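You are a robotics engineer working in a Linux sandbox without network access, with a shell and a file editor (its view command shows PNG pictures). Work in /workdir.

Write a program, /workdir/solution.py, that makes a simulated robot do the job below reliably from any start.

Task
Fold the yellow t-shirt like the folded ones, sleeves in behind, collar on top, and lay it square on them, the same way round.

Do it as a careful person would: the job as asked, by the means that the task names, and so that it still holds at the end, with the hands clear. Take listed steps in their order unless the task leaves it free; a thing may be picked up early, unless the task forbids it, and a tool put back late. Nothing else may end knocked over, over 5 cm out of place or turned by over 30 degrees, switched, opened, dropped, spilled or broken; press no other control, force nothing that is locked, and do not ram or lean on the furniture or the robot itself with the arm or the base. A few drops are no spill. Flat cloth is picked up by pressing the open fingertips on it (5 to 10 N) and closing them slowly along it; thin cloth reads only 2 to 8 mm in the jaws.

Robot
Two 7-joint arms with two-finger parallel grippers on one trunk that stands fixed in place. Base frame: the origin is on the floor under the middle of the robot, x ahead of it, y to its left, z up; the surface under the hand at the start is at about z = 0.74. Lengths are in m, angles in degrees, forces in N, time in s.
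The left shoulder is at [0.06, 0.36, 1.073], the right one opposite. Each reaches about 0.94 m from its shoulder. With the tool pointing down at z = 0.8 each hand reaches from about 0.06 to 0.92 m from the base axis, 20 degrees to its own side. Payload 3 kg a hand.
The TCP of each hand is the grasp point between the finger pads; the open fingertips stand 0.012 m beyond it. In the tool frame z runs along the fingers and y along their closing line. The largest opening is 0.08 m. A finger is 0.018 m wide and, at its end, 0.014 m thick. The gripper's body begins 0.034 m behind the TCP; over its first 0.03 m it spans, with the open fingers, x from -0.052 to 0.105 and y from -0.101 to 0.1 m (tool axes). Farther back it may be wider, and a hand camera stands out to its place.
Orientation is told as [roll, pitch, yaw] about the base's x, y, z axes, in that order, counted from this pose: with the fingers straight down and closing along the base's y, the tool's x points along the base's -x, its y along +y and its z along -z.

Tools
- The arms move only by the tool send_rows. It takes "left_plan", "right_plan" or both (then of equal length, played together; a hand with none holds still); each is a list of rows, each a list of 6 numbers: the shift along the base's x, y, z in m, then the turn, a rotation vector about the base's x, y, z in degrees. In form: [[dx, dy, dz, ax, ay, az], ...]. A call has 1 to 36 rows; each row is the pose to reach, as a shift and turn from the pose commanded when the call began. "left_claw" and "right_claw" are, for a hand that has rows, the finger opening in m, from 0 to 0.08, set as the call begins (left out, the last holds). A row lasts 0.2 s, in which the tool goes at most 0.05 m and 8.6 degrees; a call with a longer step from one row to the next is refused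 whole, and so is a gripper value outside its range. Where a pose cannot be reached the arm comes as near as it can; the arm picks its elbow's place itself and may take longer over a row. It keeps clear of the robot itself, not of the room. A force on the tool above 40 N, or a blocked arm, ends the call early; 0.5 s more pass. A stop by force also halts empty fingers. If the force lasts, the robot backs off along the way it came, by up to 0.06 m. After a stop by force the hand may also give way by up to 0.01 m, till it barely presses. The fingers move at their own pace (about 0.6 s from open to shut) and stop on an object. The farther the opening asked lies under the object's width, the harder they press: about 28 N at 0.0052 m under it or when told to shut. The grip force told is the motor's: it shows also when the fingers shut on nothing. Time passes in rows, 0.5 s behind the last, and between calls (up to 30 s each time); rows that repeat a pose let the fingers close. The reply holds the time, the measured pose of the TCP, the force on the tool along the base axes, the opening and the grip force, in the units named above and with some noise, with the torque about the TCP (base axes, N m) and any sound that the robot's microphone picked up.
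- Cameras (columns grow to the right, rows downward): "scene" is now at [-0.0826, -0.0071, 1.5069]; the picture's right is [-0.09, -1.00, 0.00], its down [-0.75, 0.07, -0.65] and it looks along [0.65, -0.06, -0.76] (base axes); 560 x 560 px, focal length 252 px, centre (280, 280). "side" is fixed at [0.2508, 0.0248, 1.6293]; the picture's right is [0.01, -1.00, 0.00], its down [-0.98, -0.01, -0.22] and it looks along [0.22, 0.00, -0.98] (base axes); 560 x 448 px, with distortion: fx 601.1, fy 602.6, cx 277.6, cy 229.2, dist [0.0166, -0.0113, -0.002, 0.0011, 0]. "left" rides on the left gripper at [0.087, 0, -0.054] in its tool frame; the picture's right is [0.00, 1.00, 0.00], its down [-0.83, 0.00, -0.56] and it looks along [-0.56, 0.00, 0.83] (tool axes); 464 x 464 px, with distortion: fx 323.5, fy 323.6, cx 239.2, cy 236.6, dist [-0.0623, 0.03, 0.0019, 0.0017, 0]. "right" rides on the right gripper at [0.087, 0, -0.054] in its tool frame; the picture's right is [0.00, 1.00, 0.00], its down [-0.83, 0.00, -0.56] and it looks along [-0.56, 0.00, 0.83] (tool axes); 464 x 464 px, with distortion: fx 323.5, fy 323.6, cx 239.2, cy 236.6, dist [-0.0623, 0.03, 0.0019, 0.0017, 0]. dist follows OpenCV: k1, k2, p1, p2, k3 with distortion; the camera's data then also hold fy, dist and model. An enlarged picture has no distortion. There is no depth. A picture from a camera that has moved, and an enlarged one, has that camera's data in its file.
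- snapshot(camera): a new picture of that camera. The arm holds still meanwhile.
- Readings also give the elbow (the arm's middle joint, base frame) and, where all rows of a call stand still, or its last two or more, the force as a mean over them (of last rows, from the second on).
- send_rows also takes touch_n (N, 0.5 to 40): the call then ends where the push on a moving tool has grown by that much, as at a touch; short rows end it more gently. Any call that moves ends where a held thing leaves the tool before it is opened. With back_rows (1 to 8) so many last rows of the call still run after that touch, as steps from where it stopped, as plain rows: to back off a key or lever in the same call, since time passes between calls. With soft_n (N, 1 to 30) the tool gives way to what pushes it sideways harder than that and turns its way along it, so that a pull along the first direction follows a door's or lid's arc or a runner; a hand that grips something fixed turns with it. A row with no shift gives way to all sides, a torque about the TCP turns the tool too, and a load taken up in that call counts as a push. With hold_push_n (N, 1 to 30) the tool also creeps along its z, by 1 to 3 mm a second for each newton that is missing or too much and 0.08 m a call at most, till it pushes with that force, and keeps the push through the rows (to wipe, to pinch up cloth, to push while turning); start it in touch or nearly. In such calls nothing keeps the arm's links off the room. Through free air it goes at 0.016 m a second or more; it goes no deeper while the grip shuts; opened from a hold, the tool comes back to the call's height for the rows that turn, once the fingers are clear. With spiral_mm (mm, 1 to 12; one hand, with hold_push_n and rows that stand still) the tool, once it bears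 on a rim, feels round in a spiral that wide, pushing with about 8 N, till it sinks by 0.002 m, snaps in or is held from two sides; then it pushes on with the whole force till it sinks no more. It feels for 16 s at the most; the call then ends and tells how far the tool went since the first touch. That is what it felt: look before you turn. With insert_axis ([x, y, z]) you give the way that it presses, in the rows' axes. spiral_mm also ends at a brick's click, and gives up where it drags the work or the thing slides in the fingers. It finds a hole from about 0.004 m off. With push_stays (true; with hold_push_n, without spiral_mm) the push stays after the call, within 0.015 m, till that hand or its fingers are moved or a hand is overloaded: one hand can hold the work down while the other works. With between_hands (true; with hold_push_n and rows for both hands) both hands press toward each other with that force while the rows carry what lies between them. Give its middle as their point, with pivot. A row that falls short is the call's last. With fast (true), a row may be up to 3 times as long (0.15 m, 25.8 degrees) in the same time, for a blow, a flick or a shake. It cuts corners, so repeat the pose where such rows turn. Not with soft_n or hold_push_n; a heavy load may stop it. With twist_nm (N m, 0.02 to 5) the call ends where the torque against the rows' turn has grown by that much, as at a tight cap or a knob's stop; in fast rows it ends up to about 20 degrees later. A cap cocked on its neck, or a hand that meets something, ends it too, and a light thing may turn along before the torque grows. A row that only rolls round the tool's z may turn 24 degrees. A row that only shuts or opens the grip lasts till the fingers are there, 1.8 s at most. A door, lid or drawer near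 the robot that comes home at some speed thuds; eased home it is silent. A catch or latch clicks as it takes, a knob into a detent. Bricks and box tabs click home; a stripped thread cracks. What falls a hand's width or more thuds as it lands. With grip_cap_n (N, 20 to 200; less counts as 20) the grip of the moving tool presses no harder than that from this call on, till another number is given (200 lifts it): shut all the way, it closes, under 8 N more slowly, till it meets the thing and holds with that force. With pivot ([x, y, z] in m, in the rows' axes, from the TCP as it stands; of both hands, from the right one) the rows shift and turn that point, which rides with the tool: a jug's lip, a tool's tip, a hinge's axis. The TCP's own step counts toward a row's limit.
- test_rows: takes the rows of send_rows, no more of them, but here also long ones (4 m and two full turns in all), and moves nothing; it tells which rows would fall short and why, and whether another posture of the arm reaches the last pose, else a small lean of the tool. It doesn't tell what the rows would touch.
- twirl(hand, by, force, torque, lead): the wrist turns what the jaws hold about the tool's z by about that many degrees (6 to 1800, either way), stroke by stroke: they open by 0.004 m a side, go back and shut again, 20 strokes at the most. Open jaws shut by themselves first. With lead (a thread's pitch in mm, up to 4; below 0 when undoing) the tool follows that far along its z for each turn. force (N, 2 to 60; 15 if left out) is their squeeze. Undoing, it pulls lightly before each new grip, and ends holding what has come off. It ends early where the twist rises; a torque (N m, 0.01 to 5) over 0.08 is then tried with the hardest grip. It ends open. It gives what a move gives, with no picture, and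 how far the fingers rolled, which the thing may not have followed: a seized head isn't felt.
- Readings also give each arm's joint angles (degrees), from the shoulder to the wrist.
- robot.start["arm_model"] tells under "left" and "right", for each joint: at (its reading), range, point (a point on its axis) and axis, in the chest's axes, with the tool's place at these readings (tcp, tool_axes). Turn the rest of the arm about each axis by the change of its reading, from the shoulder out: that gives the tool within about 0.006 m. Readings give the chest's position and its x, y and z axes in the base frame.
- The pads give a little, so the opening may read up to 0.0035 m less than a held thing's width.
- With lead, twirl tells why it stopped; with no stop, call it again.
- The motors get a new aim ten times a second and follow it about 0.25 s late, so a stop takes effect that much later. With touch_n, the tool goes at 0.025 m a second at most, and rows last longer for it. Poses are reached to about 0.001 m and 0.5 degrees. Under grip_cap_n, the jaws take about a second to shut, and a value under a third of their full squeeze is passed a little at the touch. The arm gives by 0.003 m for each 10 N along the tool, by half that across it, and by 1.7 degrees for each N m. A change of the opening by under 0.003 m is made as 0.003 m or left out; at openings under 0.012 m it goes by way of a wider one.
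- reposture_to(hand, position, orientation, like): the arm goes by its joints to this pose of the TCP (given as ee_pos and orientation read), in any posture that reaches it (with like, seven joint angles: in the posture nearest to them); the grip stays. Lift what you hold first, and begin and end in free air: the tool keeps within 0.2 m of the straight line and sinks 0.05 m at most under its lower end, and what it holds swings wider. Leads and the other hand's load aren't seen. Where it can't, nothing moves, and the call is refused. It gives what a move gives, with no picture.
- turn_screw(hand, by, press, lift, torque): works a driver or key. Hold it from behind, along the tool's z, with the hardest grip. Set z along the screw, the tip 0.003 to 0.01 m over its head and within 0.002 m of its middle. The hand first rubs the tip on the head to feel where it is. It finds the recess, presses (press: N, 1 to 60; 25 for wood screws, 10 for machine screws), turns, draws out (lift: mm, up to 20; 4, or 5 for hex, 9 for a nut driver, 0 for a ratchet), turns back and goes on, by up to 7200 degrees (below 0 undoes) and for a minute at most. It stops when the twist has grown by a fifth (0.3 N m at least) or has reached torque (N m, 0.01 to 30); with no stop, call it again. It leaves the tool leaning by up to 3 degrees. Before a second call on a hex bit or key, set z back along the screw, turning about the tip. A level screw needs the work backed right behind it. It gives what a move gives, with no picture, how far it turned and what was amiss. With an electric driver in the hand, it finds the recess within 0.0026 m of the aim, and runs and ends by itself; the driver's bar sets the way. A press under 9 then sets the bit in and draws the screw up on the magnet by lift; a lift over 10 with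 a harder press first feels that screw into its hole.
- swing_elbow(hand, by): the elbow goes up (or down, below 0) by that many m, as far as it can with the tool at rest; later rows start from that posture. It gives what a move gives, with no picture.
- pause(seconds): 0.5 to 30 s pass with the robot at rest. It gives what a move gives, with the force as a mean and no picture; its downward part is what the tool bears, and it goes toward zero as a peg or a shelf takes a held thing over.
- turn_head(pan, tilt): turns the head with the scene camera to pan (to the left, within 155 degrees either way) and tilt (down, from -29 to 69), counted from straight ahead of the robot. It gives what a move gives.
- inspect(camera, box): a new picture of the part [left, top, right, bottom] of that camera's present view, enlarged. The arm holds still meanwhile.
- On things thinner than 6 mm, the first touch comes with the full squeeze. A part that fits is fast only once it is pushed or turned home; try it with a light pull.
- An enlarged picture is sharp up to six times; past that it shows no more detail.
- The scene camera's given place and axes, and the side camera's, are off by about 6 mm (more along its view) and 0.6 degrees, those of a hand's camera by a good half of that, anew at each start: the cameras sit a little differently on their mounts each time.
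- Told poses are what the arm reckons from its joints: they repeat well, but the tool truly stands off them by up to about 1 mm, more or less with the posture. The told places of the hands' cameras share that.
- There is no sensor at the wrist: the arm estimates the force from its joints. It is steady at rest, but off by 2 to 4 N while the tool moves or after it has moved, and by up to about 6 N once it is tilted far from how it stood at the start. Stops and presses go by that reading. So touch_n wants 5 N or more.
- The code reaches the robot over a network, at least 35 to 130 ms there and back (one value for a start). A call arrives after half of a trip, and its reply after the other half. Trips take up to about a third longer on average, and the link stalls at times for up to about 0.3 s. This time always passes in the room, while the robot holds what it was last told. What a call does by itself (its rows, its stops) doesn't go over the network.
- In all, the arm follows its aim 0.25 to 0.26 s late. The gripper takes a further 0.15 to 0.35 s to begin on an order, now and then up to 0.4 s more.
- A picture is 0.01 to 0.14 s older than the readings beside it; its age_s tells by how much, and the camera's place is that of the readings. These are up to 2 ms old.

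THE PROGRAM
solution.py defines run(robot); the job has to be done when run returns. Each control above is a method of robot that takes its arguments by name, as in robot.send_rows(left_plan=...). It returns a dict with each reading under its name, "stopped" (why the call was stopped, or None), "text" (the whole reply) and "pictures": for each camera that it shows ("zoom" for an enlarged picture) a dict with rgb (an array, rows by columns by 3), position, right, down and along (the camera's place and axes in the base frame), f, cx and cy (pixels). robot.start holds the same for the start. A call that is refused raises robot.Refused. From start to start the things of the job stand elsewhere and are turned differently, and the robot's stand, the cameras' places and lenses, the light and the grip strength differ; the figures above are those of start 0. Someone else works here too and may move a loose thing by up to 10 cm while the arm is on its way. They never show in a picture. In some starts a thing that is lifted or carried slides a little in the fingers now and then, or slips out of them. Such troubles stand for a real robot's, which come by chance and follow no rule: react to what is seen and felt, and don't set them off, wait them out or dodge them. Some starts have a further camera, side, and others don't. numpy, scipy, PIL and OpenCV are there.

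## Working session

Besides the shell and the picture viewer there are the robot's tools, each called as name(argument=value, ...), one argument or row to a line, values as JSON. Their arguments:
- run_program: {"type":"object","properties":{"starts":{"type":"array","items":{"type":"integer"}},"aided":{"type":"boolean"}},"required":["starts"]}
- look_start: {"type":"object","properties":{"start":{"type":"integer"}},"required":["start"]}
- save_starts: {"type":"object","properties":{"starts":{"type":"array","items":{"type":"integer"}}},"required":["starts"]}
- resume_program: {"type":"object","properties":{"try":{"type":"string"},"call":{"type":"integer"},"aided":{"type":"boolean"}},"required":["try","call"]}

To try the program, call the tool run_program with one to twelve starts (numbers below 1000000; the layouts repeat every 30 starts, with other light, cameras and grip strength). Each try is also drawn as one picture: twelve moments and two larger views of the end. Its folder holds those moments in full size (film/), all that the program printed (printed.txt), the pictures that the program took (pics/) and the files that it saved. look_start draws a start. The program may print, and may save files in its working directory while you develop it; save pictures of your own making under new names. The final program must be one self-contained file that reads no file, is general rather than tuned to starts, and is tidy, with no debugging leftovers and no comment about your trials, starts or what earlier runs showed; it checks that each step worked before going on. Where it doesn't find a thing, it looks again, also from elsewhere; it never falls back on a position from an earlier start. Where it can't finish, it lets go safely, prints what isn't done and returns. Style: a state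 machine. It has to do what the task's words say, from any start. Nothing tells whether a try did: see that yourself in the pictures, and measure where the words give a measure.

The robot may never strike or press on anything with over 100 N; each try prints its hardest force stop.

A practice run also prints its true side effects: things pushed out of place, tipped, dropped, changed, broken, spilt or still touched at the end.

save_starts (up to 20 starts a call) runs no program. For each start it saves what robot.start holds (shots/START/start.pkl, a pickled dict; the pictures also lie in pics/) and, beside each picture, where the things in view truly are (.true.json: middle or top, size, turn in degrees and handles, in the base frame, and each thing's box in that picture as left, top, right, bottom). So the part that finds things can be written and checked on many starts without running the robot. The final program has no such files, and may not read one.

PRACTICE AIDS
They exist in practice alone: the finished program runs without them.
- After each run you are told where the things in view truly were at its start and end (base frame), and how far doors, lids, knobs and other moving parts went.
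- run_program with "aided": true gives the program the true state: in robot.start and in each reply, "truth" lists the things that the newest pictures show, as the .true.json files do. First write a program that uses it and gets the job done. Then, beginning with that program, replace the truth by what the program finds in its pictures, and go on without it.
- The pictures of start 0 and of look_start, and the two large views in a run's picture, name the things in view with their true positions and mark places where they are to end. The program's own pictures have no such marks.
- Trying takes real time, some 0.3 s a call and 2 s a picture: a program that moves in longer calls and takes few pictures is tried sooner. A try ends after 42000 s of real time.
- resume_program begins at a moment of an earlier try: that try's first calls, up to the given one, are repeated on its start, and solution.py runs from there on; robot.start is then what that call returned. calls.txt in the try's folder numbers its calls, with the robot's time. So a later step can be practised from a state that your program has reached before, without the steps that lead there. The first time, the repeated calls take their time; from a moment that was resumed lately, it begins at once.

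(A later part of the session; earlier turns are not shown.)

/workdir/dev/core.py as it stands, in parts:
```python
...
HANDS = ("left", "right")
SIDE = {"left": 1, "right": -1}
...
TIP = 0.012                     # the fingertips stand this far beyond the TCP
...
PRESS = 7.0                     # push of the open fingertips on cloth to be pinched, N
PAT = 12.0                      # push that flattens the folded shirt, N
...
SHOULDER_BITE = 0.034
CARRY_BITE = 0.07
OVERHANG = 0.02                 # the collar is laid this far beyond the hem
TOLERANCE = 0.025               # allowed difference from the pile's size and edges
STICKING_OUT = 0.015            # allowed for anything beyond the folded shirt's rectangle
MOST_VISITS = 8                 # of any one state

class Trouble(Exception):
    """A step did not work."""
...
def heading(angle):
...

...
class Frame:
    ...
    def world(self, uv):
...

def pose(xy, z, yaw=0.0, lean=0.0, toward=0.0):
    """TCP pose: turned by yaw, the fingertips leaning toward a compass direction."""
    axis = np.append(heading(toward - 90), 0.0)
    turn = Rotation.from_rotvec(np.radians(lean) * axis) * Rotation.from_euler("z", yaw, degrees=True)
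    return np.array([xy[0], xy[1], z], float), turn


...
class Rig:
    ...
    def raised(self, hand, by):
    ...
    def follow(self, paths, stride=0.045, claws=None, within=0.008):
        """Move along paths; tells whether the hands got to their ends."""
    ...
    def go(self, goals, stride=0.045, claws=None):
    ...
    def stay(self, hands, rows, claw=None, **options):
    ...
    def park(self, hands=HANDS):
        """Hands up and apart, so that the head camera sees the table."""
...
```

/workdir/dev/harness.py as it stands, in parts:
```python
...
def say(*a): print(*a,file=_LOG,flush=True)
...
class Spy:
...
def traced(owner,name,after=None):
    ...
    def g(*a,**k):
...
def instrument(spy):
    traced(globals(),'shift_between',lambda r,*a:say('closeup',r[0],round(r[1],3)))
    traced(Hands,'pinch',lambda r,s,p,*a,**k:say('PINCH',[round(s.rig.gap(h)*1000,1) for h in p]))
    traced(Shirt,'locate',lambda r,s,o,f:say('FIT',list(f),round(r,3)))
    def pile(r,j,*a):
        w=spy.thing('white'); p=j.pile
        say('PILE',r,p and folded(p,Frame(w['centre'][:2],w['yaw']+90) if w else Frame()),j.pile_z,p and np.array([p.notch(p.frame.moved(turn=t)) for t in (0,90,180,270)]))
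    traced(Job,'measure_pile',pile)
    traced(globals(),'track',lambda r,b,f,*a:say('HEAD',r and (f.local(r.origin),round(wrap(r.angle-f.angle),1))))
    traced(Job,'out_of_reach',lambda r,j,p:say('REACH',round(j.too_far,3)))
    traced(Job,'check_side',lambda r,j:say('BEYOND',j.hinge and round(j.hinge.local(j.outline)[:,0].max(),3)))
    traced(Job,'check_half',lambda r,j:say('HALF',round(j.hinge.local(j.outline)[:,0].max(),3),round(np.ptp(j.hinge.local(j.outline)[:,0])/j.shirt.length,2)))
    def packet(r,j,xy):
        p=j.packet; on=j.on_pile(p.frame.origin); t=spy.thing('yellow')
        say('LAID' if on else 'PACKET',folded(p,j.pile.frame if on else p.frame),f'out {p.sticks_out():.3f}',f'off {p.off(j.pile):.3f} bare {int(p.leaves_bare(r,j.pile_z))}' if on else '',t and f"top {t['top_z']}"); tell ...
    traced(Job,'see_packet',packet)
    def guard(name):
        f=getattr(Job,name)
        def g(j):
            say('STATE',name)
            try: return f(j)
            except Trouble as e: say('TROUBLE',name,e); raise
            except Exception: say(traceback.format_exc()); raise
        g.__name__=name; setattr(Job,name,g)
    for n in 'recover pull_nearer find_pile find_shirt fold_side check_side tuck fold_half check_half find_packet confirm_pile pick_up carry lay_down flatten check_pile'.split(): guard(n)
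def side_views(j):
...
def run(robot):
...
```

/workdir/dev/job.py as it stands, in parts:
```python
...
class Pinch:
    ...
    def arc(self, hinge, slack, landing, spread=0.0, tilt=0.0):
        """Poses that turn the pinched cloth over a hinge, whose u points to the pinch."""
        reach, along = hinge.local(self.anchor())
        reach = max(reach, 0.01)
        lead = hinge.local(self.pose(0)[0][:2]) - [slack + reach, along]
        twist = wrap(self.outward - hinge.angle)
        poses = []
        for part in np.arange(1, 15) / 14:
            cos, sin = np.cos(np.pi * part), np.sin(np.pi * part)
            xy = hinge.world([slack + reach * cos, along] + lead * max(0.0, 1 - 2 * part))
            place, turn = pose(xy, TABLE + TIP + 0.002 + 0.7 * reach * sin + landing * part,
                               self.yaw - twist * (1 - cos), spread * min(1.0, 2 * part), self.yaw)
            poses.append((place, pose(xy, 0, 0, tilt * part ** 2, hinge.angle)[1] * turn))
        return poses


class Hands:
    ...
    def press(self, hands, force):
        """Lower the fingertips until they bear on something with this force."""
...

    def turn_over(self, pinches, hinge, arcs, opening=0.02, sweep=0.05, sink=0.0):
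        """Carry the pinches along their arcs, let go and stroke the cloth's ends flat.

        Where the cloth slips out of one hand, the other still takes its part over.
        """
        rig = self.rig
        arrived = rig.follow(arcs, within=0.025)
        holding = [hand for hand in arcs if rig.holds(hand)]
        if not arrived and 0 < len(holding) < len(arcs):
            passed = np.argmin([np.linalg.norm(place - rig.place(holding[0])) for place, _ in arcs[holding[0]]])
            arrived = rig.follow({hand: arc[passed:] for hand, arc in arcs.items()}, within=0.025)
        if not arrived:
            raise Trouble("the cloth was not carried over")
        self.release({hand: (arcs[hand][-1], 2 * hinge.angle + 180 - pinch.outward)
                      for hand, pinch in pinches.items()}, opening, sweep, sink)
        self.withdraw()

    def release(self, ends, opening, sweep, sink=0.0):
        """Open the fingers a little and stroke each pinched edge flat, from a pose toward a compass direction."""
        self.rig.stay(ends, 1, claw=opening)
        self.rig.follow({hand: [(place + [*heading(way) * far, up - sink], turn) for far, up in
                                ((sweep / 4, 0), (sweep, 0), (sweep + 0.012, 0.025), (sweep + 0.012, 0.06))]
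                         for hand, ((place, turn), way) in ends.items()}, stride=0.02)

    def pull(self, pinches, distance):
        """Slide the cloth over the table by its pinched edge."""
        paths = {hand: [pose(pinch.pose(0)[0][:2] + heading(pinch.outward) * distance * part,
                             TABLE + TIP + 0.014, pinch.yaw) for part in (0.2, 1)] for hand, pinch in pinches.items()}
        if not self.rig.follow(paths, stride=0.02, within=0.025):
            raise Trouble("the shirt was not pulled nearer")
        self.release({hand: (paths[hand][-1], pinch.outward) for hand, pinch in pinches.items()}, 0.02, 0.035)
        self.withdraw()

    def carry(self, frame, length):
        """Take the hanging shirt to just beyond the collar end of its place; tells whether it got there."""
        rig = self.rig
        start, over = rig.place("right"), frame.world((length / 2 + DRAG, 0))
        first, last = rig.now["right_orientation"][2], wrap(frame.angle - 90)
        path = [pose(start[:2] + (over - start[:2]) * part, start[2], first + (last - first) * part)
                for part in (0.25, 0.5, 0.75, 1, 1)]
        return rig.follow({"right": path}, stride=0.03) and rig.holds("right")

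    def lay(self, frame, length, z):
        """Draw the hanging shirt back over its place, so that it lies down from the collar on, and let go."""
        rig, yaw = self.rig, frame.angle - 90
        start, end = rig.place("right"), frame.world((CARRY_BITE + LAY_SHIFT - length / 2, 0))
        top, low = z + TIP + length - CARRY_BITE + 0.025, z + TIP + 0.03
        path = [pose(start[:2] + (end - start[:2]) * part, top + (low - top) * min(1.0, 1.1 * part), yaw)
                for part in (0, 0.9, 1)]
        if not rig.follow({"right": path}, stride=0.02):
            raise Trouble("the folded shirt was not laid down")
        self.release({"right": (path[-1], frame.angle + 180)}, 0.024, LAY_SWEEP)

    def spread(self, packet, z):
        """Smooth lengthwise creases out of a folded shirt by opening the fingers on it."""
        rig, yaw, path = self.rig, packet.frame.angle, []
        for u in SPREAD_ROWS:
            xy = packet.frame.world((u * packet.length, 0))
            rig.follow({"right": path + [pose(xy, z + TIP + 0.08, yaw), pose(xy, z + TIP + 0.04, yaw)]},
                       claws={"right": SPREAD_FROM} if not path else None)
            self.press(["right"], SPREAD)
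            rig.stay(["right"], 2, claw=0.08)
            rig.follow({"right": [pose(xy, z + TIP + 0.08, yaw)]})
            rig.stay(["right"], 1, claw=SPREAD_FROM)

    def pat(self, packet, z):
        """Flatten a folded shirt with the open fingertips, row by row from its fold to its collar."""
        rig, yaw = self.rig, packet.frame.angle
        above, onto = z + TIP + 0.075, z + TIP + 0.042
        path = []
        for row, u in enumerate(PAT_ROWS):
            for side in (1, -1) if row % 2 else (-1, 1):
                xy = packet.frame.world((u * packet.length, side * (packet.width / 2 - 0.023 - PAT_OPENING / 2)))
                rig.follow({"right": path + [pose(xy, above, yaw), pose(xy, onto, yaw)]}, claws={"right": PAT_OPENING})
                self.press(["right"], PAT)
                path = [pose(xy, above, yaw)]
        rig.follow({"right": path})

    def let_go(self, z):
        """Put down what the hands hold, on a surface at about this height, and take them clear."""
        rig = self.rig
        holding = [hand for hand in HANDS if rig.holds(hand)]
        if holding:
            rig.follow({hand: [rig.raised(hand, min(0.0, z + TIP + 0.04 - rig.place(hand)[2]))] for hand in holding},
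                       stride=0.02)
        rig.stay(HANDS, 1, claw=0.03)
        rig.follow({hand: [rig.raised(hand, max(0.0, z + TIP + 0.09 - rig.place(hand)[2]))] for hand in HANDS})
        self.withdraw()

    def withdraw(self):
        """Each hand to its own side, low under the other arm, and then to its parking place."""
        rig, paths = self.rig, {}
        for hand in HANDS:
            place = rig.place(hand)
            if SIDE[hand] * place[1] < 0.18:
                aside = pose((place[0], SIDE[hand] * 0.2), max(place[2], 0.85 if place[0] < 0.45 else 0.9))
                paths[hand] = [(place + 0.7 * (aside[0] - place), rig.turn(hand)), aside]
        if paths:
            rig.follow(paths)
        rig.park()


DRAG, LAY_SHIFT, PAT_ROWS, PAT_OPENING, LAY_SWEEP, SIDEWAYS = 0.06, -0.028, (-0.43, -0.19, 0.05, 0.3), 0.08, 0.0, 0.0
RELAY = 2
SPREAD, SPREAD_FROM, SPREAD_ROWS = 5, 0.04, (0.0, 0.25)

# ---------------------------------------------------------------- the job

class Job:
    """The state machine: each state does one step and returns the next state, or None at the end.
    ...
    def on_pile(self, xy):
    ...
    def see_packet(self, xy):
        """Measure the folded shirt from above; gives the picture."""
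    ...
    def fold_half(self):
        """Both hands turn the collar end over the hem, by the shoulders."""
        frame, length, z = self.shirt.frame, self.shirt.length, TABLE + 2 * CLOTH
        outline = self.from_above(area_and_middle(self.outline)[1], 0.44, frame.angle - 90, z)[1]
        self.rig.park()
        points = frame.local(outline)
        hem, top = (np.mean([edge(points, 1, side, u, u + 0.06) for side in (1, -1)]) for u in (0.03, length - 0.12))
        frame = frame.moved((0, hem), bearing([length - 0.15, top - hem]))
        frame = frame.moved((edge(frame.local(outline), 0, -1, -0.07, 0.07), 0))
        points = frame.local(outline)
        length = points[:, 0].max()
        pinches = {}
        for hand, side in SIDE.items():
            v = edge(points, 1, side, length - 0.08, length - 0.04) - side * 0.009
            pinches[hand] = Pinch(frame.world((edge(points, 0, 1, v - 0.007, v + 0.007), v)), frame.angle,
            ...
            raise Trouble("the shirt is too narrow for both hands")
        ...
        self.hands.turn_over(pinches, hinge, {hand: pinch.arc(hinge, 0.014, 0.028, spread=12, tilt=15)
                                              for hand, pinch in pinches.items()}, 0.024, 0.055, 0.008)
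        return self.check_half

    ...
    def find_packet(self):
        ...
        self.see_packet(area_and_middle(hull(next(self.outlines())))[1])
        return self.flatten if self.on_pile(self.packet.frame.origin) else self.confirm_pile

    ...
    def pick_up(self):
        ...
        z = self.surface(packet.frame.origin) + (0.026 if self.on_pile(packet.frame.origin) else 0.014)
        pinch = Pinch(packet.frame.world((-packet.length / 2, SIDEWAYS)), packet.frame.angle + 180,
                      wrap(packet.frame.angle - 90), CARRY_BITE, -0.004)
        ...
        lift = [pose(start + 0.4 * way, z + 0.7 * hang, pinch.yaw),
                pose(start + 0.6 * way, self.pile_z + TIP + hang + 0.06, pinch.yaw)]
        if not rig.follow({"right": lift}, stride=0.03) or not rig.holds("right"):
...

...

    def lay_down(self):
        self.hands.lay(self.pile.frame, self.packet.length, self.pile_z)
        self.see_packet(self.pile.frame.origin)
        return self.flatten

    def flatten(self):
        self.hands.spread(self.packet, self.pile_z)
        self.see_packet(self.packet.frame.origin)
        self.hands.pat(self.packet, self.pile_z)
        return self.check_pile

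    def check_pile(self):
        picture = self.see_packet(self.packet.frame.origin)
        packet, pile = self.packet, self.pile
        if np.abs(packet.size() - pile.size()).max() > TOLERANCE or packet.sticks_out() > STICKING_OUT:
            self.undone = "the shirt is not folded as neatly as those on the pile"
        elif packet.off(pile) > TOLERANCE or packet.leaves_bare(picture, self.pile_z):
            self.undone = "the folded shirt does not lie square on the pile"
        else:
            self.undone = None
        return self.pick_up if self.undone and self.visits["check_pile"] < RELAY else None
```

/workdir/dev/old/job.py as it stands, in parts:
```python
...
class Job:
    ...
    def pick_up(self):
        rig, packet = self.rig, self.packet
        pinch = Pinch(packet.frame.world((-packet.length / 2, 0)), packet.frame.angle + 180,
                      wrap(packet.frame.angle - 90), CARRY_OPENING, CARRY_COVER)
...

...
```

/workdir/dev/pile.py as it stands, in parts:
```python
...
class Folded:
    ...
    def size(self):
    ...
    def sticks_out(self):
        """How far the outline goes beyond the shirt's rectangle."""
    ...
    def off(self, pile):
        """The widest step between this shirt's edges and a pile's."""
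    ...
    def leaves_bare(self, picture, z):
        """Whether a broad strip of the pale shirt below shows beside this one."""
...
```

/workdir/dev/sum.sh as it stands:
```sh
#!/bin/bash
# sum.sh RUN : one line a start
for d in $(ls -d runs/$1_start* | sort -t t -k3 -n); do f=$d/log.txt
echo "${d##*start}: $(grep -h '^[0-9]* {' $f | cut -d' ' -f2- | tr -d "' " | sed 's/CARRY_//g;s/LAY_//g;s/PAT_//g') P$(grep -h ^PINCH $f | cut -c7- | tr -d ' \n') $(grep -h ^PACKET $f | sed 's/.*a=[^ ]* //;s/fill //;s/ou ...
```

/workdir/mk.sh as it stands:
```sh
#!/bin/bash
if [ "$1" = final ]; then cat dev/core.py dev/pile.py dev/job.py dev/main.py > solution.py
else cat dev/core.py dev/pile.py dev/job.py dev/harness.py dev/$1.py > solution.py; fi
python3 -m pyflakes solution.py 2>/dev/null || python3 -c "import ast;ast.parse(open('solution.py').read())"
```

View /workdir/pics/m.png

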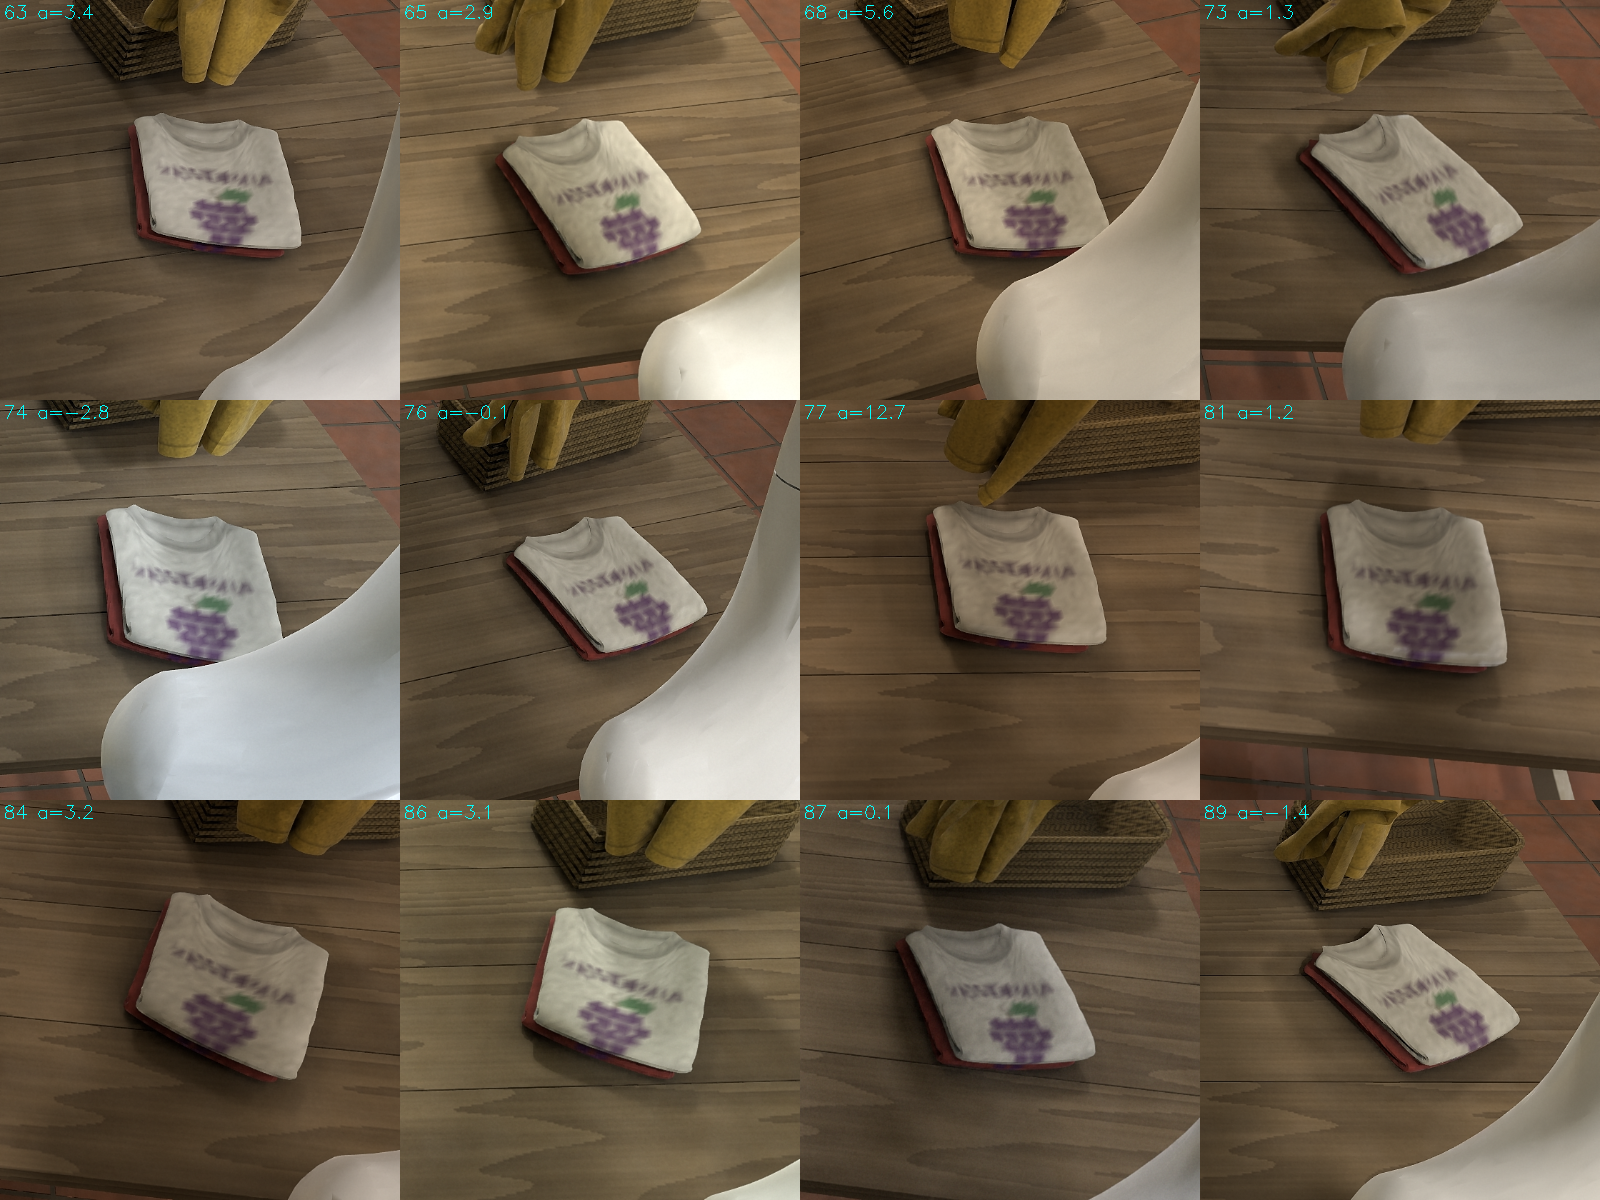

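```bash
cd /workdir; cp dev/job.py dev/old/job_022.py; cp dev/core.py dev/old/core_022.py; python3 - <<'E'
p='dev/job.py'; s=open(p).read()
def rep(a,b):
    global s
    assert s.count(a)==1,(s.count(a),a); s=s.replace(a,b)
rep("opening=0.02, sweep=0.05, sink=0.0):","opening=0.02, sweep=0.05, lean=0.0):")
rep("for hand, pinch in pinches.items()}, opening, sweep, sink)","for hand, pinch in pinches.items()}, opening, sweep, lean)")
a=s.index("    def release("); b=s.index("    def pull(")
s=s[:a]+'''    def release(self, ends, opening, sweep=0.0, lean=0.0):
        """Open the fingers a little, stroke each pinched edge flat and lift off.

        Each stroke goes from a pose toward a compass direction, the fingertips swinging ahead by lean.
        """
        rig = self.rig
        rig.stay(ends, 1, claw=opening)
        rig.follow({hand: [(place + [*heading(way) * far, up], leaning(lean, way) * turn)
                           for far, up in ((sweep / 4, 0), (sweep, 0), (sweep + 0.012, 0.025))]
                    for hand, ((place, turn), way) in ends.items()}, stride=0.02)
        rig.follow({hand: [rig.raised(hand, place[2] + 0.06 - rig.place(hand)[2])]
                    for hand, ((place, _), _) in ends.items()}, stride=0.03)

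'''+s[b:]
rep("pose(xy, 0, 0, tilt * part ** 2, hinge.angle)[1] * turn","leaning(tilt * part ** 2, hinge.angle) * turn")
rep("start, over = rig.place(\"right\"), frame.world((length / 2 + DRAG, 0))","start, over = rig.place(\"right\"), frame.world((length / 2 + RUN_UP, 0))")
a=s.index("    def lay("); b=s.index("    def let_go(")
s=s[:a]+'''    def lay(self, frame, length, z):
        """Draw the hanging shirt back over its place, so that it lies down from the collar on, and let go."""
        rig, yaw = self.rig, frame.angle - 90
        hang, low = length - CARRY_BITE, z + TIP + 0.03
        grip = CARRY_BITE - GATHERED - length / 2
        path = [pose(frame.world((u, 0)), height, yaw)
                for u, height in ((length / 2 + 0.045, z + TIP + hang + 0.015), (grip + 0.024, low), (grip, low))]
        if not rig.follow({"right": path}, stride=0.02):
            raise Trouble("the folded shirt was not laid down")
        self.release({"right": (path[-1], frame.angle + 180)}, 0.024)

    def spread(self, packet, z):
        """Smooth lengthwise creases out of a folded shirt by opening the fingers on it."""
        rig, yaw = self.rig, packet.frame.angle
        for u in (0.0, 0.25):
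            xy = packet.frame.world((u * packet.length, 0))
            above = pose(xy, z + TIP + 0.08, yaw)
            rig.go({"right": above}, claws={"right": 0.035})
            rig.go({"right": pose(xy, z + TIP + 0.04, yaw)})
            self.press(["right"], PRESS)
            rig.stay(["right"], 2, claw=WIDE_OPEN)
            rig.go({"right": above})

    def pat(self, packet, z):
        """Flatten a folded shirt with the open fingertips, row by row from its fold to its collar."""
        rig, yaw = self.rig, packet.frame.angle
        above, onto = z + TIP + 0.075, z + TIP + 0.042
        path = []
        for row, u in enumerate((-0.43, -0.19, 0.05, 0.3)):
            for side in (1, -1) if row % 2 else (-1, 1):
                xy = packet.frame.world((u * packet.length, side * ((packet.width - WIDE_OPEN) / 2 - 0.023)))
                rig.follow({"right": path + [pose(xy, above, yaw), pose(xy, onto, yaw)]}, claws={"right": WIDE_OPEN})
                self.press(["right"], PAT)
                path = [pose(xy, above, yaw)]
        rig.follow({"right": path})

'''+s[b:]
a=s.index("    def withdraw("); b=s.index("# ---------------------------------------------------------------- the job")
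s=s[:a]+'''    def withdraw(self):
        """Each hand to its own side, low under the other arm and not too near the trunk, and then to its park."""
        rig, paths = self.rig, {}
        for hand in HANDS:
            place = rig.place(hand)
            if SIDE[hand] * place[1] < 0.18 or place[0] < 0.37:
                aside = pose((max(place[0], 0.4), SIDE[hand] * max(0.2, SIDE[hand] * place[1])),
                             max(place[2], 0.86 if place[0] < 0.45 else 0.9))
                paths[hand] = [(place + 0.7 * (aside[0] - place), rig.turn(hand)), aside]
        if paths:
            rig.follow(paths)
        rig.park()


'''+s[b:]
rep("0.024, 0.055, 0.008)","0.024, 0.055, lean=20)")
rep("(-packet.length / 2, SIDEWAYS)","(-packet.length / 2, 0)")
rep("self.pile_z + TIP + hang + 0.06,","self.pile_z + TIP + hang + 0.08,")
rep("return self.flatten if self.on_pile(self.packet.frame.origin) else self.confirm_pile","return self.smooth if self.on_pile(self.packet.frame.origin) else self.confirm_pile")
a=s.index("    def lay_down(")
s=s[:a]+'''    def lay_down(self):
        self.hands.lay(self.pile.frame, self.packet.length, self.pile_z)
        self.see_packet(self.pile.frame.origin)
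        return self.smooth

    def smooth(self):
        """Spread the shirt to the pile's width, and lay it once more if it came down amiss."""
        for _ in range(2):
            self.hands.spread(self.packet, self.pile_z)
            self.see_packet(self.packet.frame.origin)
            if self.packet.width > self.pile.width - 0.005:
                break
        amiss = self.packet.off(self.pile) > TOLERANCE + 0.005
        return self.pick_up if amiss and self.visits["lay_down"] < 3 else self.flatten

    def flatten(self):
        self.hands.pat(self.packet, self.pile_z)
        return self.check_pile

    def check_pile(self):
        picture = self.see_packet(self.packet.frame.origin)
        packet, pile = self.packet, self.pile
        if np.abs(packet.size() - pile.size()).max() > TOLERANCE or packet.sticks_out() > STICKING_OUT:
            self.undone = "the shirt is not folded as neatly as those on the pile"
        elif packet.off(pile) > TOLERANCE or packet.leaves_bare(picture, self.pile_z):
            self.undone = "the folded shirt does not lie square on the pile"
        else:
            self.undone = None
'''
open(p,'w').write(s)
p='dev/core.py'; s=open(p).read()
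rep('''CARRY_BITE = 0.07
''','''CARRY_BITE = 0.07
WIDE_OPEN = 0.08
GATHERED = 0.026                # of the carried shirt's bite stays taken up in its fold
RUN_UP = 0.06                   # the laying starts this far beyond the pile's collar end
''')
rep('''def pose(xy, z, yaw=0.0, lean=0.0, toward=0.0):
    """TCP pose: turned by yaw, the fingertips leaning toward a compass direction."""
    axis = np.append(heading(toward - 90), 0.0)
    turn = Rotation.from_rotvec(np.radians(lean) * axis) * Rotation.from_euler("z", yaw, degrees=True)
    return np.array([xy[0], xy[1], z], float), turn
''','''def leaning(lean, toward):
    """The turn that swings the fingertips toward a compass direction."""
    return Rotation.from_rotvec(np.radians(lean) * np.append(heading(toward - 90), 0.0))


def pose(xy, z, yaw=0.0, lean=0.0, toward=0.0):
    """TCP pose: turned by yaw, the fingertips leaning toward a compass direction."""
    return np.array([xy[0], xy[1], z], float), leaning(lean, toward) * Rotation.from_euler("z", yaw, degrees=True)
''')
open(p,'w').write(s)
p='dev/harness.py'; s=open(p).read()
rep("lay_down flatten check_pile","lay_down smooth flatten check_pile")
rep("    traced(Job,'measure_pile',pile)\n","    traced(Job,'measure_pile',pile)\n    traced(Rig,'follow',lambda r,g,p,*a,**k:r or say('SHORT',{h:np.round(p[h][-1][0]-g.place(h),3).tolist() for h in p}))\n")
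open(p,'w').write(s)
E
cat > dev/e11.py <<'E'
def experiment(spy):
    Job(spy).run()
E
sed -i 's/\$(grep -c .!!. \$f | sed .s\/^0\$\/\/.)/$(grep -c "!!" $f | sed "s\/^0$\/\/;s\/.$\/\&stop\/") $(grep -c ^SHORT $f | sed "s\/^0$\/\/;s\/.$\/\&short\/")/' dev/sum.sh; cat dev/sum.sh | tail -1 | cut -c250-; ./mk.sh e11; python3 dev/mock.py 2>&1 | tail -8
```

```text
(grep -h ^LAID $f | cut -c6- | sed 's/fill //;s/^/=> /;s/bare 0//' | tr '\n' ' ') $(grep -c "!!" $f | sed "s/^0$//;s/.$/&stop/") $(grep -c ^SHORT $f | sed "s/^0$//;s/.$/&short/") $(grep -h -E '^(TROUBLE|Trace)' $f | tr '\n' ';')" | sed 's/0\.\([0-9][0-9][0-9]\)/\1/g;s/  */ /g'; done
> find_pile PILE True d=[ 0.46 -0.41] a=-18.0 0.226x0.184 fill 0.99 0.7720263639213639 [0.011 0.001 0.    0.   ] > find_shirt > fold_side REACH -0.15 PINCH [3.0, 3.0] > check_side FIT [] 0.743 FIT [1] 0.988 BEYOND 0.0 > fold_side REACH -0.25 PINCH [3.0, 3.0] > check_side FIT [1] 0.651 FIT [1, -1] 0.986 BEYOND 0.002 > fold_half REACH -0.053 PINCH [3.0, 3.0] > check_half FIT [1, -1] 0.41 HALF 0.019 0.5 > find_packet PACKET d=[0. 0.] a=0.0 0.225x0.183 fill 0.99 out 0.001  top 0 > confirm_pile PILE True d=[ 0.46 -0.41] a=-18.0 0.226x0.184 fill 0.99 0.7720267194989932 [0.011 0.    0.    0.   ] > pick_up PINCH [8.0] > carry HEAD (array([0., 0.]), 0.0) > lay_down LAID d=[-0.  0.] a=-0.1 0.225x0.183 fill 0.99 out 0.001 off 0.001 bare 0 top 0 > smooth LAID d=[-0.  0.] a=0.1 0.225x0.183 fill 0.99 out 0.001 off 0.001 bare 0 top 0 > flatten > check_pile LAID d=[-0. -0.] a=0.1 0.225x0.184 fill 0.99 out 0.001 off 0.001 bare 0 top 0 118
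The shirt lies folded on the pile.
```

run_program(
  starts=[120,121,122,124,126,127,129,130,131,132,135,138],
)

```text
start 120: the program ran to its end; ended at 198 s after 119 calls; force stops 0; side effects: none; picture: runs/023_start120/film.png
truly, at the start (base frame, m): yellow t-shirt middle [0.536, -0.012, 0.742], its own corners (two of the hem, then the upper outer ends) [[0.277, -0.13, 0.742], [0.341, 0.196, 0.742], [0.698, 0.213, 0.743], [0.6, -0.282, 0.743]], the middle of its top edge [0.735, -0.051, 0.742], 100% lying open; folded white t-shirt middle [0.462, -0.406, 0.771], turned -108.0 degrees; folded red t-shirt middle [0.471, -0.405, 0.75], turned -110.0 degrees; linen basket middle [0.835, -0.57, 0.785], turned -82.0 degrees
truly, at the end (base frame, m): yellow t-shirt middle [0.456, -0.393, 0.793], its own corners (two of the hem, then the upper outer ends) [[0.553, -0.397, 0.8], [0.543, -0.436, 0.793], [0.477, -0.356, 0.803], [0.476, -0.318, 0.784]], the middle of its top edge [0.555, -0.425, 0.805], 26% lying open; folded white t-shirt middle [0.462, -0.406, 0.771], turned -107.0 degrees; folded red t-shirt middle [0.471, -0.405, 0.75], turned -110.0 degrees
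The shirt lies folded on the pile.

start 121: the program ran to its end; ended at 208 s after 120 calls; force stops 0; side effects: none; picture: runs/023_start121/film.png
truly, at the start (base frame, m): yellow t-shirt middle [0.541, 0.019, 0.742], its own corners (two of the hem, then the upper outer ends) [[0.317, -0.157, 0.742], [0.302, 0.176, 0.742], [0.645, 0.277, 0.743], [0.667, -0.228, 0.743]], the middle of its top edge [0.744, 0.028, 0.742], 100% lying open; folded white t-shirt middle [0.465, -0.525, 0.771], turned -57.0 degrees; folded red t-shirt middle [0.47, -0.52, 0.75], turned -60.0 degrees
truly, at the end (base frame, m): yellow t-shirt middle [0.452, -0.525, 0.793], its own corners (two of the hem, then the upper outer ends) [[0.51, -0.459, 0.8], [0.531, -0.498, 0.792], [0.465, -0.47, 0.801], [0.389, -0.467, 0.783]], the middle of its top edge [0.532, -0.463, 0.803], 26% lying open; folded white t-shirt middle [0.465, -0.525, 0.771], turned -57.0 degrees; folded red t-shirt middle [0.47, -0.52, 0.75], turned -60.0 degrees
The shirt lies folded on the pile.

start 122: the program ran to its end; ended at 198 s after 119 calls; force stops 0; side effects: none; picture: runs/023_start122/film.png
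truly, at the start (base frame, m): yellow t-shirt middle [0.563, -0.078, 0.742], its own corners (two of the hem, then the upper outer ends) [[0.335, -0.248, 0.742], [0.329, 0.085, 0.742], [0.673, 0.177, 0.743], [0.682, -0.328, 0.743]], the middle of its top edge [0.766, -0.074, 0.742], 100% lying open; folded white t-shirt middle [0.464, -0.439, 0.771], turned -81.0 degrees; folded red t-shirt middle [0.475, -0.427, 0.75], turned -83.0 degrees
truly, at the end (base frame, m): yellow t-shirt middle [0.45, -0.435, 0.793], its own corners (two of the hem, then the upper outer ends) [[0.534, -0.41, 0.798], [0.552, -0.436, 0.793], [0.471, -0.382, 0.802], [0.424, -0.361, 0.79]], the middle of its top edge [0.549, -0.43, 0.801], 25% lying open; folded white t-shirt middle [0.464, -0.439, 0.771], turned -81.0 degrees; folded red t-shirt middle [0.475, -0.427, 0.75], turned -83.0 degrees
Not done: the folded shirt does not lie square on the pile.

start 124: the program ran to its end; ended at 204 s after 120 calls; force stops 0; side effects: none; picture: runs/023_start124/film.png
truly, at the start (base frame, m): yellow t-shirt middle [0.538, -0.033, 0.742], its own corners (two of the hem, then the upper outer ends) [[0.324, -0.222, 0.742], [0.291, 0.11, 0.742], [0.628, 0.229, 0.743], [0.677, -0.273, 0.743]], the middle of its top edge [0.74, -0.014, 0.742], 100% lying open; folded white t-shirt middle [0.496, -0.504, 0.771], turned -117.0 degrees; folded red t-shirt middle [0.505, -0.5, 0.75], turned -119.0 degrees
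truly, at the end (base frame, m): yellow t-shirt middle [0.498, -0.508, 0.794], its own corners (two of the hem, then the upper outer ends) [[0.607, -0.54, 0.794], [0.542, -0.607, 0.785], [0.544, -0.492, 0.805], [0.531, -0.436, 0.789]], the middle of its top edge [0.566, -0.566, 0.801], 26% lying open; folded white t-shirt middle [0.496, -0.504, 0.771], turned -116.0 degrees; folded red t-shirt middle [0.505, -0.5, 0.75], turned -119.0 degrees
The shirt lies folded on the pile.

start 126: the program ran to its end; ended at 198 s after 122 calls; force stops 0; side effects: none; picture: runs/023_start126/film.png
truly, at the start (base frame, m): yellow t-shirt middle [0.515, -0.051, 0.742], its own corners (two of the hem, then the upper outer ends) [[0.303, -0.242, 0.742], [0.267, 0.089, 0.742], [0.602, 0.212, 0.743], [0.657, -0.29, 0.743]], the middle of its top edge [0.717, -0.029, 0.742], 100% lying open; folded white t-shirt middle [0.462, -0.502, 0.771], turned -62.0 degrees; folded red t-shirt middle [0.468, -0.497, 0.75], turned -65.0 degrees
truly, at the end (base frame, m): yellow t-shirt middle [0.452, -0.497, 0.792], its own corners (two of the hem, then the upper outer ends) [[0.518, -0.413, 0.799], [0.533, -0.467, 0.792], [0.471, -0.439, 0.806], [0.423, -0.426, 0.788]], the middle of its top edge [0.547, -0.462, 0.787], 27% lying open; folded white t-shirt middle [0.462, -0.502, 0.771], turned -62.0 degrees; folded red t-shirt middle [0.468, -0.497, 0.75], turned -65.0 degrees
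The shirt lies folded on the pile.

start 127: the program ran to its end; ended at 200 s after 119 calls; force stops 0; side effects: none; picture: runs/023_start127/film.png
truly, at the start (base frame, m): yellow t-shirt middle [0.546, -0.055, 0.742], its own corners (two of the hem, then the upper outer ends) [[0.317, -0.225, 0.742], [0.312, 0.108, 0.742], [0.657, 0.199, 0.743], [0.664, -0.306, 0.743]], the middle of its top edge [0.749, -0.052, 0.742], 100% lying open; folded white t-shirt middle [0.418, -0.551, 0.771], turned -74.0 degrees; folded red t-shirt middle [0.427, -0.539, 0.75], turned -77.0 degrees
truly, at the end (base frame, m): yellow t-shirt middle [0.405, -0.551, 0.794], its own corners (two of the hem, then the upper outer ends) [[0.496, -0.501, 0.791], [0.498, -0.558, 0.795], [0.422, -0.497, 0.803], [0.381, -0.499, 0.79]], the middle of its top edge [0.509, -0.529, 0.792], 27% lying open; folded white t-shirt middle [0.418, -0.551, 0.771], turned -74.0 degrees; folded red t-shirt middle [0.427, -0.539, 0.75], turned -77.0 degrees
The shirt lies folded on the pile.

start 129: the program ran to its end; ended at 208 s after 121 calls; force stops 0; side effects: none; picture: runs/023_start129/film.png
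truly, at the start (base frame, m): yellow t-shirt middle [0.549, 0.029, 0.742], its own corners (two of the hem, then the upper outer ends) [[0.356, -0.182, 0.742], [0.288, 0.144, 0.742], [0.61, 0.299, 0.743], [0.71, -0.194, 0.742]], the middle of its top edge [0.748, 0.07, 0.742], 100% lying open; folded white t-shirt middle [0.528, -0.529, 0.771], turned -85.0 degrees; folded red t-shirt middle [0.54, -0.521, 0.75], turned -87.0 degrees
truly, at the end (base frame, m): yellow t-shirt middle [0.515, -0.529, 0.792], its own corners (two of the hem, then the upper outer ends) [[0.613, -0.507, 0.793], [0.607, -0.538, 0.794], [0.54, -0.492, 0.804], [0.512, -0.452, 0.789]], the middle of its top edge [0.617, -0.512, 0.8], 27% lying open; folded white t-shirt middle [0.528, -0.529, 0.771], turned -84.0 degrees; folded red t-shirt middle [0.54, -0.521, 0.75], turned -87.0 degrees
The shirt lies folded on the pile.

start 130: the program ran to its end; ended at 191 s after 119 calls; force stops 0; side effects: none; picture: runs/023_start130/film.png
truly, at the start (base frame, m): yellow t-shirt middle [0.543, -0.038, 0.742], its own corners (two of the hem, then the upper outer ends) [[0.287, -0.163, 0.742], [0.343, 0.166, 0.742], [0.699, 0.191, 0.743], [0.613, -0.306, 0.743]], the middle of its top edge [0.743, -0.072, 0.742], 100% lying open; folded white t-shirt middle [0.457, -0.482, 0.771], turned -66.0 degrees; folded red t-shirt middle [0.465, -0.475, 0.75], turned -69.0 degrees
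truly, at the end (base frame, m): yellow t-shirt middle [0.445, -0.481, 0.794], its own corners (two of the hem, then the upper outer ends) [[0.534, -0.433, 0.801], [0.537, -0.454, 0.793], [0.452, -0.415, 0.805], [0.452, -0.455, 0.793]], the middle of its top edge [0.544, -0.443, 0.801], 26% lying open; folded white t-shirt middle [0.458, -0.482, 0.771], turned -67.0 degrees; folded red t-shirt middle [0.465, -0.475, 0.75], turned -69.0 degrees
The shirt lies folded on the pile.

start 131: the program ran to its end; ended at 223 s after 131 calls; force stops 0; side effects: none; picture: runs/023_start131/film.png
truly, at the start (base frame, m): yellow t-shirt middle [0.549, -0.114, 0.742], its own corners (two of the hem, then the upper outer ends) [[0.311, -0.271, 0.742], [0.325, 0.062, 0.742], [0.675, 0.133, 0.743], [0.653, -0.371, 0.743]], the middle of its top edge [0.752, -0.123, 0.742], 100% lying open; folded white t-shirt middle [0.487, -0.549, 0.771], turned -104.0 degrees; folded red t-shirt middle [0.497, -0.549, 0.75], turned -106.0 degrees
truly, at the end (base frame, m): yellow t-shirt middle [0.483, -0.537, 0.794], its own corners (two of the hem, then the upper outer ends) [[0.576, -0.515, 0.799], [0.567, -0.557, 0.798], [0.537, -0.494, 0.804], [0.472, -0.506, 0.791]], the middle of its top edge [0.58, -0.561, 0.793], 25% lying open; folded white t-shirt middle [0.487, -0.549, 0.771], turned -104.0 degrees; folded red t-shirt middle [0.497, -0.549, 0.75], turned -106.0 degrees
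The shirt lies folded on the pile.

start 132: the program ran to its end; ended at 191 s after 143 calls; force stops 0; side effects: none; picture: runs/023_start132/film.png
truly, at the start (base frame, m): yellow t-shirt middle [0.566, 0.069, 0.742], its own corners (two of the hem, then the upper outer ends) [[0.313, -0.062, 0.742], [0.361, 0.268, 0.742], [0.717, 0.302, 0.743], [0.643, -0.197, 0.743]], the middle of its top edge [0.767, 0.039, 0.742], 100% lying open; folded white t-shirt middle [0.543, -0.373, 0.771], turned -61.0 degrees; folded red t-shirt middle [0.549, -0.368, 0.75], turned -64.0 degrees
truly, at the end (base frame, m): yellow t-shirt middle [0.544, -0.367, 0.801], its own corners (two of the hem, then the upper outer ends) [[0.656, -0.277, 0.796], [0.68, -0.344, 0.787], [0.52, -0.388, 0.813], [0.589, -0.342, 0.804]], the middle of its top edge [0.569, -0.424, 0.813], 21% lying open; folded white t-shirt middle [0.543, -0.373, 0.771], turned -61.0 degrees; folded red t-shirt middle [0.549, -0.368, 0.75], turned -64.0 degrees
Not done: the folded shirt is not on the pile (the shirt does not lie folded with its front on top).

start 135: the program ran to its end; ended at 222 s after 121 calls; force stops 0; side effects: none; picture: runs/023_start135/film.png
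truly, at the start (base frame, m): yellow t-shirt middle [0.531, -0.028, 0.742], its own corners (two of the hem, then the upper outer ends) [[0.294, -0.186, 0.742], [0.305, 0.146, 0.742], [0.655, 0.22, 0.743], [0.637, -0.284, 0.743]], the middle of its top edge [0.734, -0.035, 0.742], 100% lying open; folded white t-shirt middle [0.451, -0.521, 0.771], turned -73.0 degrees; folded red t-shirt middle [0.46, -0.509, 0.75], turned -76.0 degrees
truly, at the end (base frame, m): yellow t-shirt middle [0.434, -0.524, 0.794], its own corners (two of the hem, then the upper outer ends) [[0.523, -0.482, 0.791], [0.521, -0.521, 0.801], [0.456, -0.471, 0.802], [0.4, -0.468, 0.791]], the middle of its top edge [0.536, -0.498, 0.806], 26% lying open; folded white t-shirt middle [0.451, -0.521, 0.771], turned -73.0 degrees; folded red t-shirt middle [0.46, -0.509, 0.75], turned -76.0 degrees
The shirt lies folded on the pile.

start 138: the program ran to its end; ended at 219 s after 127 calls; force stops 0; side effects: none; picture: runs/023_start138/film.png
truly, at the start (base frame, m): yellow t-shirt middle [0.562, 0.027, 0.742], its own corners (two of the hem, then the upper outer ends) [[0.32, -0.123, 0.742], [0.343, 0.209, 0.742], [0.694, 0.271, 0.743], [0.659, -0.233, 0.743]], the middle of its top edge [0.764, 0.013, 0.742], 100% lying open; folded white t-shirt middle [0.463, -0.47, 0.771], turned -74.0 degrees; folded red t-shirt middle [0.473, -0.458, 0.75], turned -77.0 degrees
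truly, at the end (base frame, m): yellow t-shirt middle [0.449, -0.469, 0.794], its own corners (two of the hem, then the upper outer ends) [[0.541, -0.43, 0.794], [0.51, -0.462, 0.791], [0.48, -0.424, 0.798], [0.439, -0.399, 0.782]], the middle of its top edge [0.556, -0.454, 0.787], 28% lying open; folded white t-shirt middle [0.464, -0.47, 0.771], turned -74.0 degrees; folded red t-shirt middle [0.473, -0.458, 0.75], turned -77.0 degrees
The shirt lies folded on the pile.
```

```bash
cd /workdir; dev/sum.sh 023 | cut -c1-520; grep -H -B1 ^SHORT runs/023*/log.txt | grep -v '^--' | cut -c10-200 | sed 's/log.txt//;s/Fz=[^ ]* gap=[^ ]* g=[^ ]* //g' | head -40; python3 dev/shots.py 023 6 300 PACKET:0,LAID:0,LAID:-1
```

```text
120: P[3.9,3.0][2.4,3.0][3.0,2.1][8.1] 217x193 0.97 None => d=[005 006] a=0.6 201x170 0.93 out 007 off 016 None => d=[005 012] a=3.2 204x181 0.96 out 005 off 019 None => d=[-001 011] a=3.6 218x183 0.94 out 001 off 018 None 1short 
121: P[3.2,4.2][3.1,2.9][1.9,2.0][7.5] 213x183 0.98 None => d=[002 006] a=1.6 205x177 0.95 out 003 off 013 None => d=[002 007] a=2.0 207x188 0.96 out 004 off 013 None => d=[-002 005] a=2.0 210x189 0.96 out 003 off 012 None 
122: P[3.5,2.7][3.2,3.0][2.7,2.5][8.3] 216x179 0.98 None => d=[-0. 0.] a=-3.2 206x171 0.94 out 003 off 013 None => d=[-0. 002] a=-2.0 206x182 0.97 out 003 off 011 None => d=[-005 002] a=-1.3 213x184 0.97 out 002 off 011 bare 1 None 1short 
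124: P[3.7,3.1][2.2,3.1][2.0,2.4][8.1] 227x193 0.97 None => d=[ 013 -004] a=-2.9 204x171 0.94 out 005 off 026 None => d=[ 013 -007] a=-4.1 205x191 0.96 out 005 off 028 None => d=[ 011 -007] a=-4.6 212x188 0.96 out 005 off 024 None 
126: P[2.6,3.2][3.4,3.6][2.7,3.1][6.6] 219x188 0.98 None => d=[004 002] a=-1.9 207x180 0.96 out 005 off 015 None => d=[004 006] a=0.3 207x192 0.97 out 004 off 012 None => d=[002 006] a=1.1 221x194 0.95 out 007 off 014 None 2short 
127: P[3.1,2.2][2.2,3.4][2.5,2.8][8.1] 218x186 0.99 None => d=[003 001] a=-0.5 207x185 0.96 out 004 off 012 None => d=[003 002] a=-0.9 208x192 0.96 out 004 off 012 None => d=[0. 002] a=-0.5 217x191 0.94 out 004 off 007 None 
129: P[2.9,3.2][3.5,3.8][2.9,2.9][7.8] 217x190 0.98 None => d=[-001 -002] a=-0.7 209x178 0.96 out 002 off 008 None => d=[ 001 -0. ] a=0.6 215x186 0.96 out 002 off 006 None => d=[-002 001] a=0.0 217x189 0.96 out 002 off 005 None 
130: P[4.1,3.2][3.9,3.9][3.2,3.0][8.7] 214x177 0.98 None => d=[ 005 -006] a=-2.7 209x172 0.97 out 003 off 016 None => d=[006 002] a=-1.5 210x182 0.96 out 002 off 014 None => d=[-0. 002] a=0.0 218x184 0.95 out 001 off 004 None 1short 
131: P[3.7,3.1][3.5,3.3][2.2,2.9][7.9] 219x177 0.97 None => d=[008 002] a=1.5 207x170 0.95 out 002 off 018 None => d=[007 002] a=1.9 206x175 0.96 out 002 off 018 None => d=[005 006] a=3.1 206x178 0.96 out 002 off 019 None => d=[004 007] a=2.7 208x181 0.96 out 003 off 015 None 2short 
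132: P[2.7,3.4][4.2,3.8][3.8,6.5][8.0] 209x179 0.98 None 1stop 2short TROUBLE lay_down the shirt does not lie folded with its front on top;TROUBLE find_packet the shirt does not lie folded with its front on top;TROUBLE find_packet the shirt does not lie folded with its front on top;TROUBLE find_packet the shirt does not lie folded with its front on top;TROUBLE find_packet the shirt does not lie folded with its front on top;TROUBLE find_packet the shirt does not lie folded with its front on top;TROUBLE find_packet t
135: P[3.5,4.6][2.4,3.5][3.5,3.2][8.0] 225x187 0.97 None => d=[-004 -003] a=-1.2 208x176 0.96 out 002 off 014 None => d=[-003 -001] a=-1.1 211x179 0.97 out 001 off 011 None => d=[-006 -002] a=-0.3 216x182 0.96 out 001 off 010 None 
138: P[3.2,3.7][3.5,3.2][2.0,2.7][7.3] 228x188 0.97 None => d=[002 004] a=-1.1 213x188 0.94 out 007 off 009 None => d=[002 006] a=-1.5 213x199 0.94 out 007 off 018 None => d=[-001 004] a=-2.9 223x200 0.92 out 005 off 019 None 
start120/-#54 send t=89.1 w=909 | l [0.387,0.19,0.857] [-5,-4,-43] E=[0.09,0.28,1.39] | r [0.378,-0.178,0.855] [5,-6,40] E=[0.19,-0.24,1.35] 
start120/:SHORT {'left': [0.013, 0.01, 0.003], 'right': [0.022, -0.022, 0.005]}
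start122/-#19 send t=27.4 w=295 | l [0.705,-0.113,0.767] [0,0,62] E=[0.32,0.16,1.04] | r [0.353,-0.063,0.767] [0,0,2] E=[0.22,-0.26,1.34] 
start122/:SHORT {'right': [0.0, -0.012, 0.024], 'left': [0.013, -0.007, 0.024]}
start126/-#54 send t=88.1 w=955 | l [0.374,0.172,0.856] [-5,-6,-42] E=[0.19,0.24,1.35] | r [0.381,-0.195,0.858] [5,-4,44] E=[0.09,-0.29,1.39] 
start126/:SHORT {'left': [0.026, 0.028, 0.004], 'right': [0.019, -0.005, 0.002]}
start126/-#56 send t=89.0 w=956 | l [0.376,0.174,0.857] [-5,-6,-41] E=[0.19,0.24,1.35] 
start126/:SHORT {'left': [0.154, 0.126, 0.173]}
start130/-#54 send t=85.9 w=908 | l [0.387,0.186,0.858] [-5,-4,-42] E=[0.13,0.36,1.39] | r [0.379,-0.18,0.855] [5,-6,40] E=[0.19,-0.24,1.35] 
start130/:SHORT {'left': [0.013, 0.014, 0.002], 'right': [0.021, -0.02, 0.005]}
start131/-#19 send t=27.1 w=309 | l [0.678,-0.148,0.766] [0,0,60] E=[0.31,0.15,1.03] | r [0.342,-0.095,0.766] [0,0,0] E=[0.21,-0.26,1.34] 
start131/:SHORT {'right': [0.0, -0.012, 0.025], 'left': [0.028, -0.016, 0.025]}
start131/-#54 send t=93.3 w=990 | l [0.381,0.166,0.856] [-5,-6,-49] E=[0.2,0.25,1.35] | r [0.384,-0.198,0.857] [5,-5,40] E=[0.1,-0.31,1.39] 
start131/:SHORT {'left': [0.019, 0.034, 0.004], 'right': [0.016, -0.002, 0.003]}
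start132/-#36 send t=58.8 w=731 | l [0.355,0.112,0.79] [0,0,-12] E=[0.2,0.29,1.36] | r [0.721,0.095,0.785] [0,0,-72] E=[0.33,-0.18,1.03] 
start132/:SHORT {'left': [-0.0, -0.0, 0.001], 'right': [0.006, 0.003, 0.011]}
start132/-#53 send t=89.1 w=971 | l [0.683,0.147,0.862] [1,-6,-97] E=[0.31,0.34,1.29] | r [0.663,-0.023,0.863] [-1,-6,83] E=[0.31,-0.28,1.27] !
start132/:SHORT {'left': [-0.311, 0.036, -0.08], 'right': [-0.31, 0.038, -0.081]}
```

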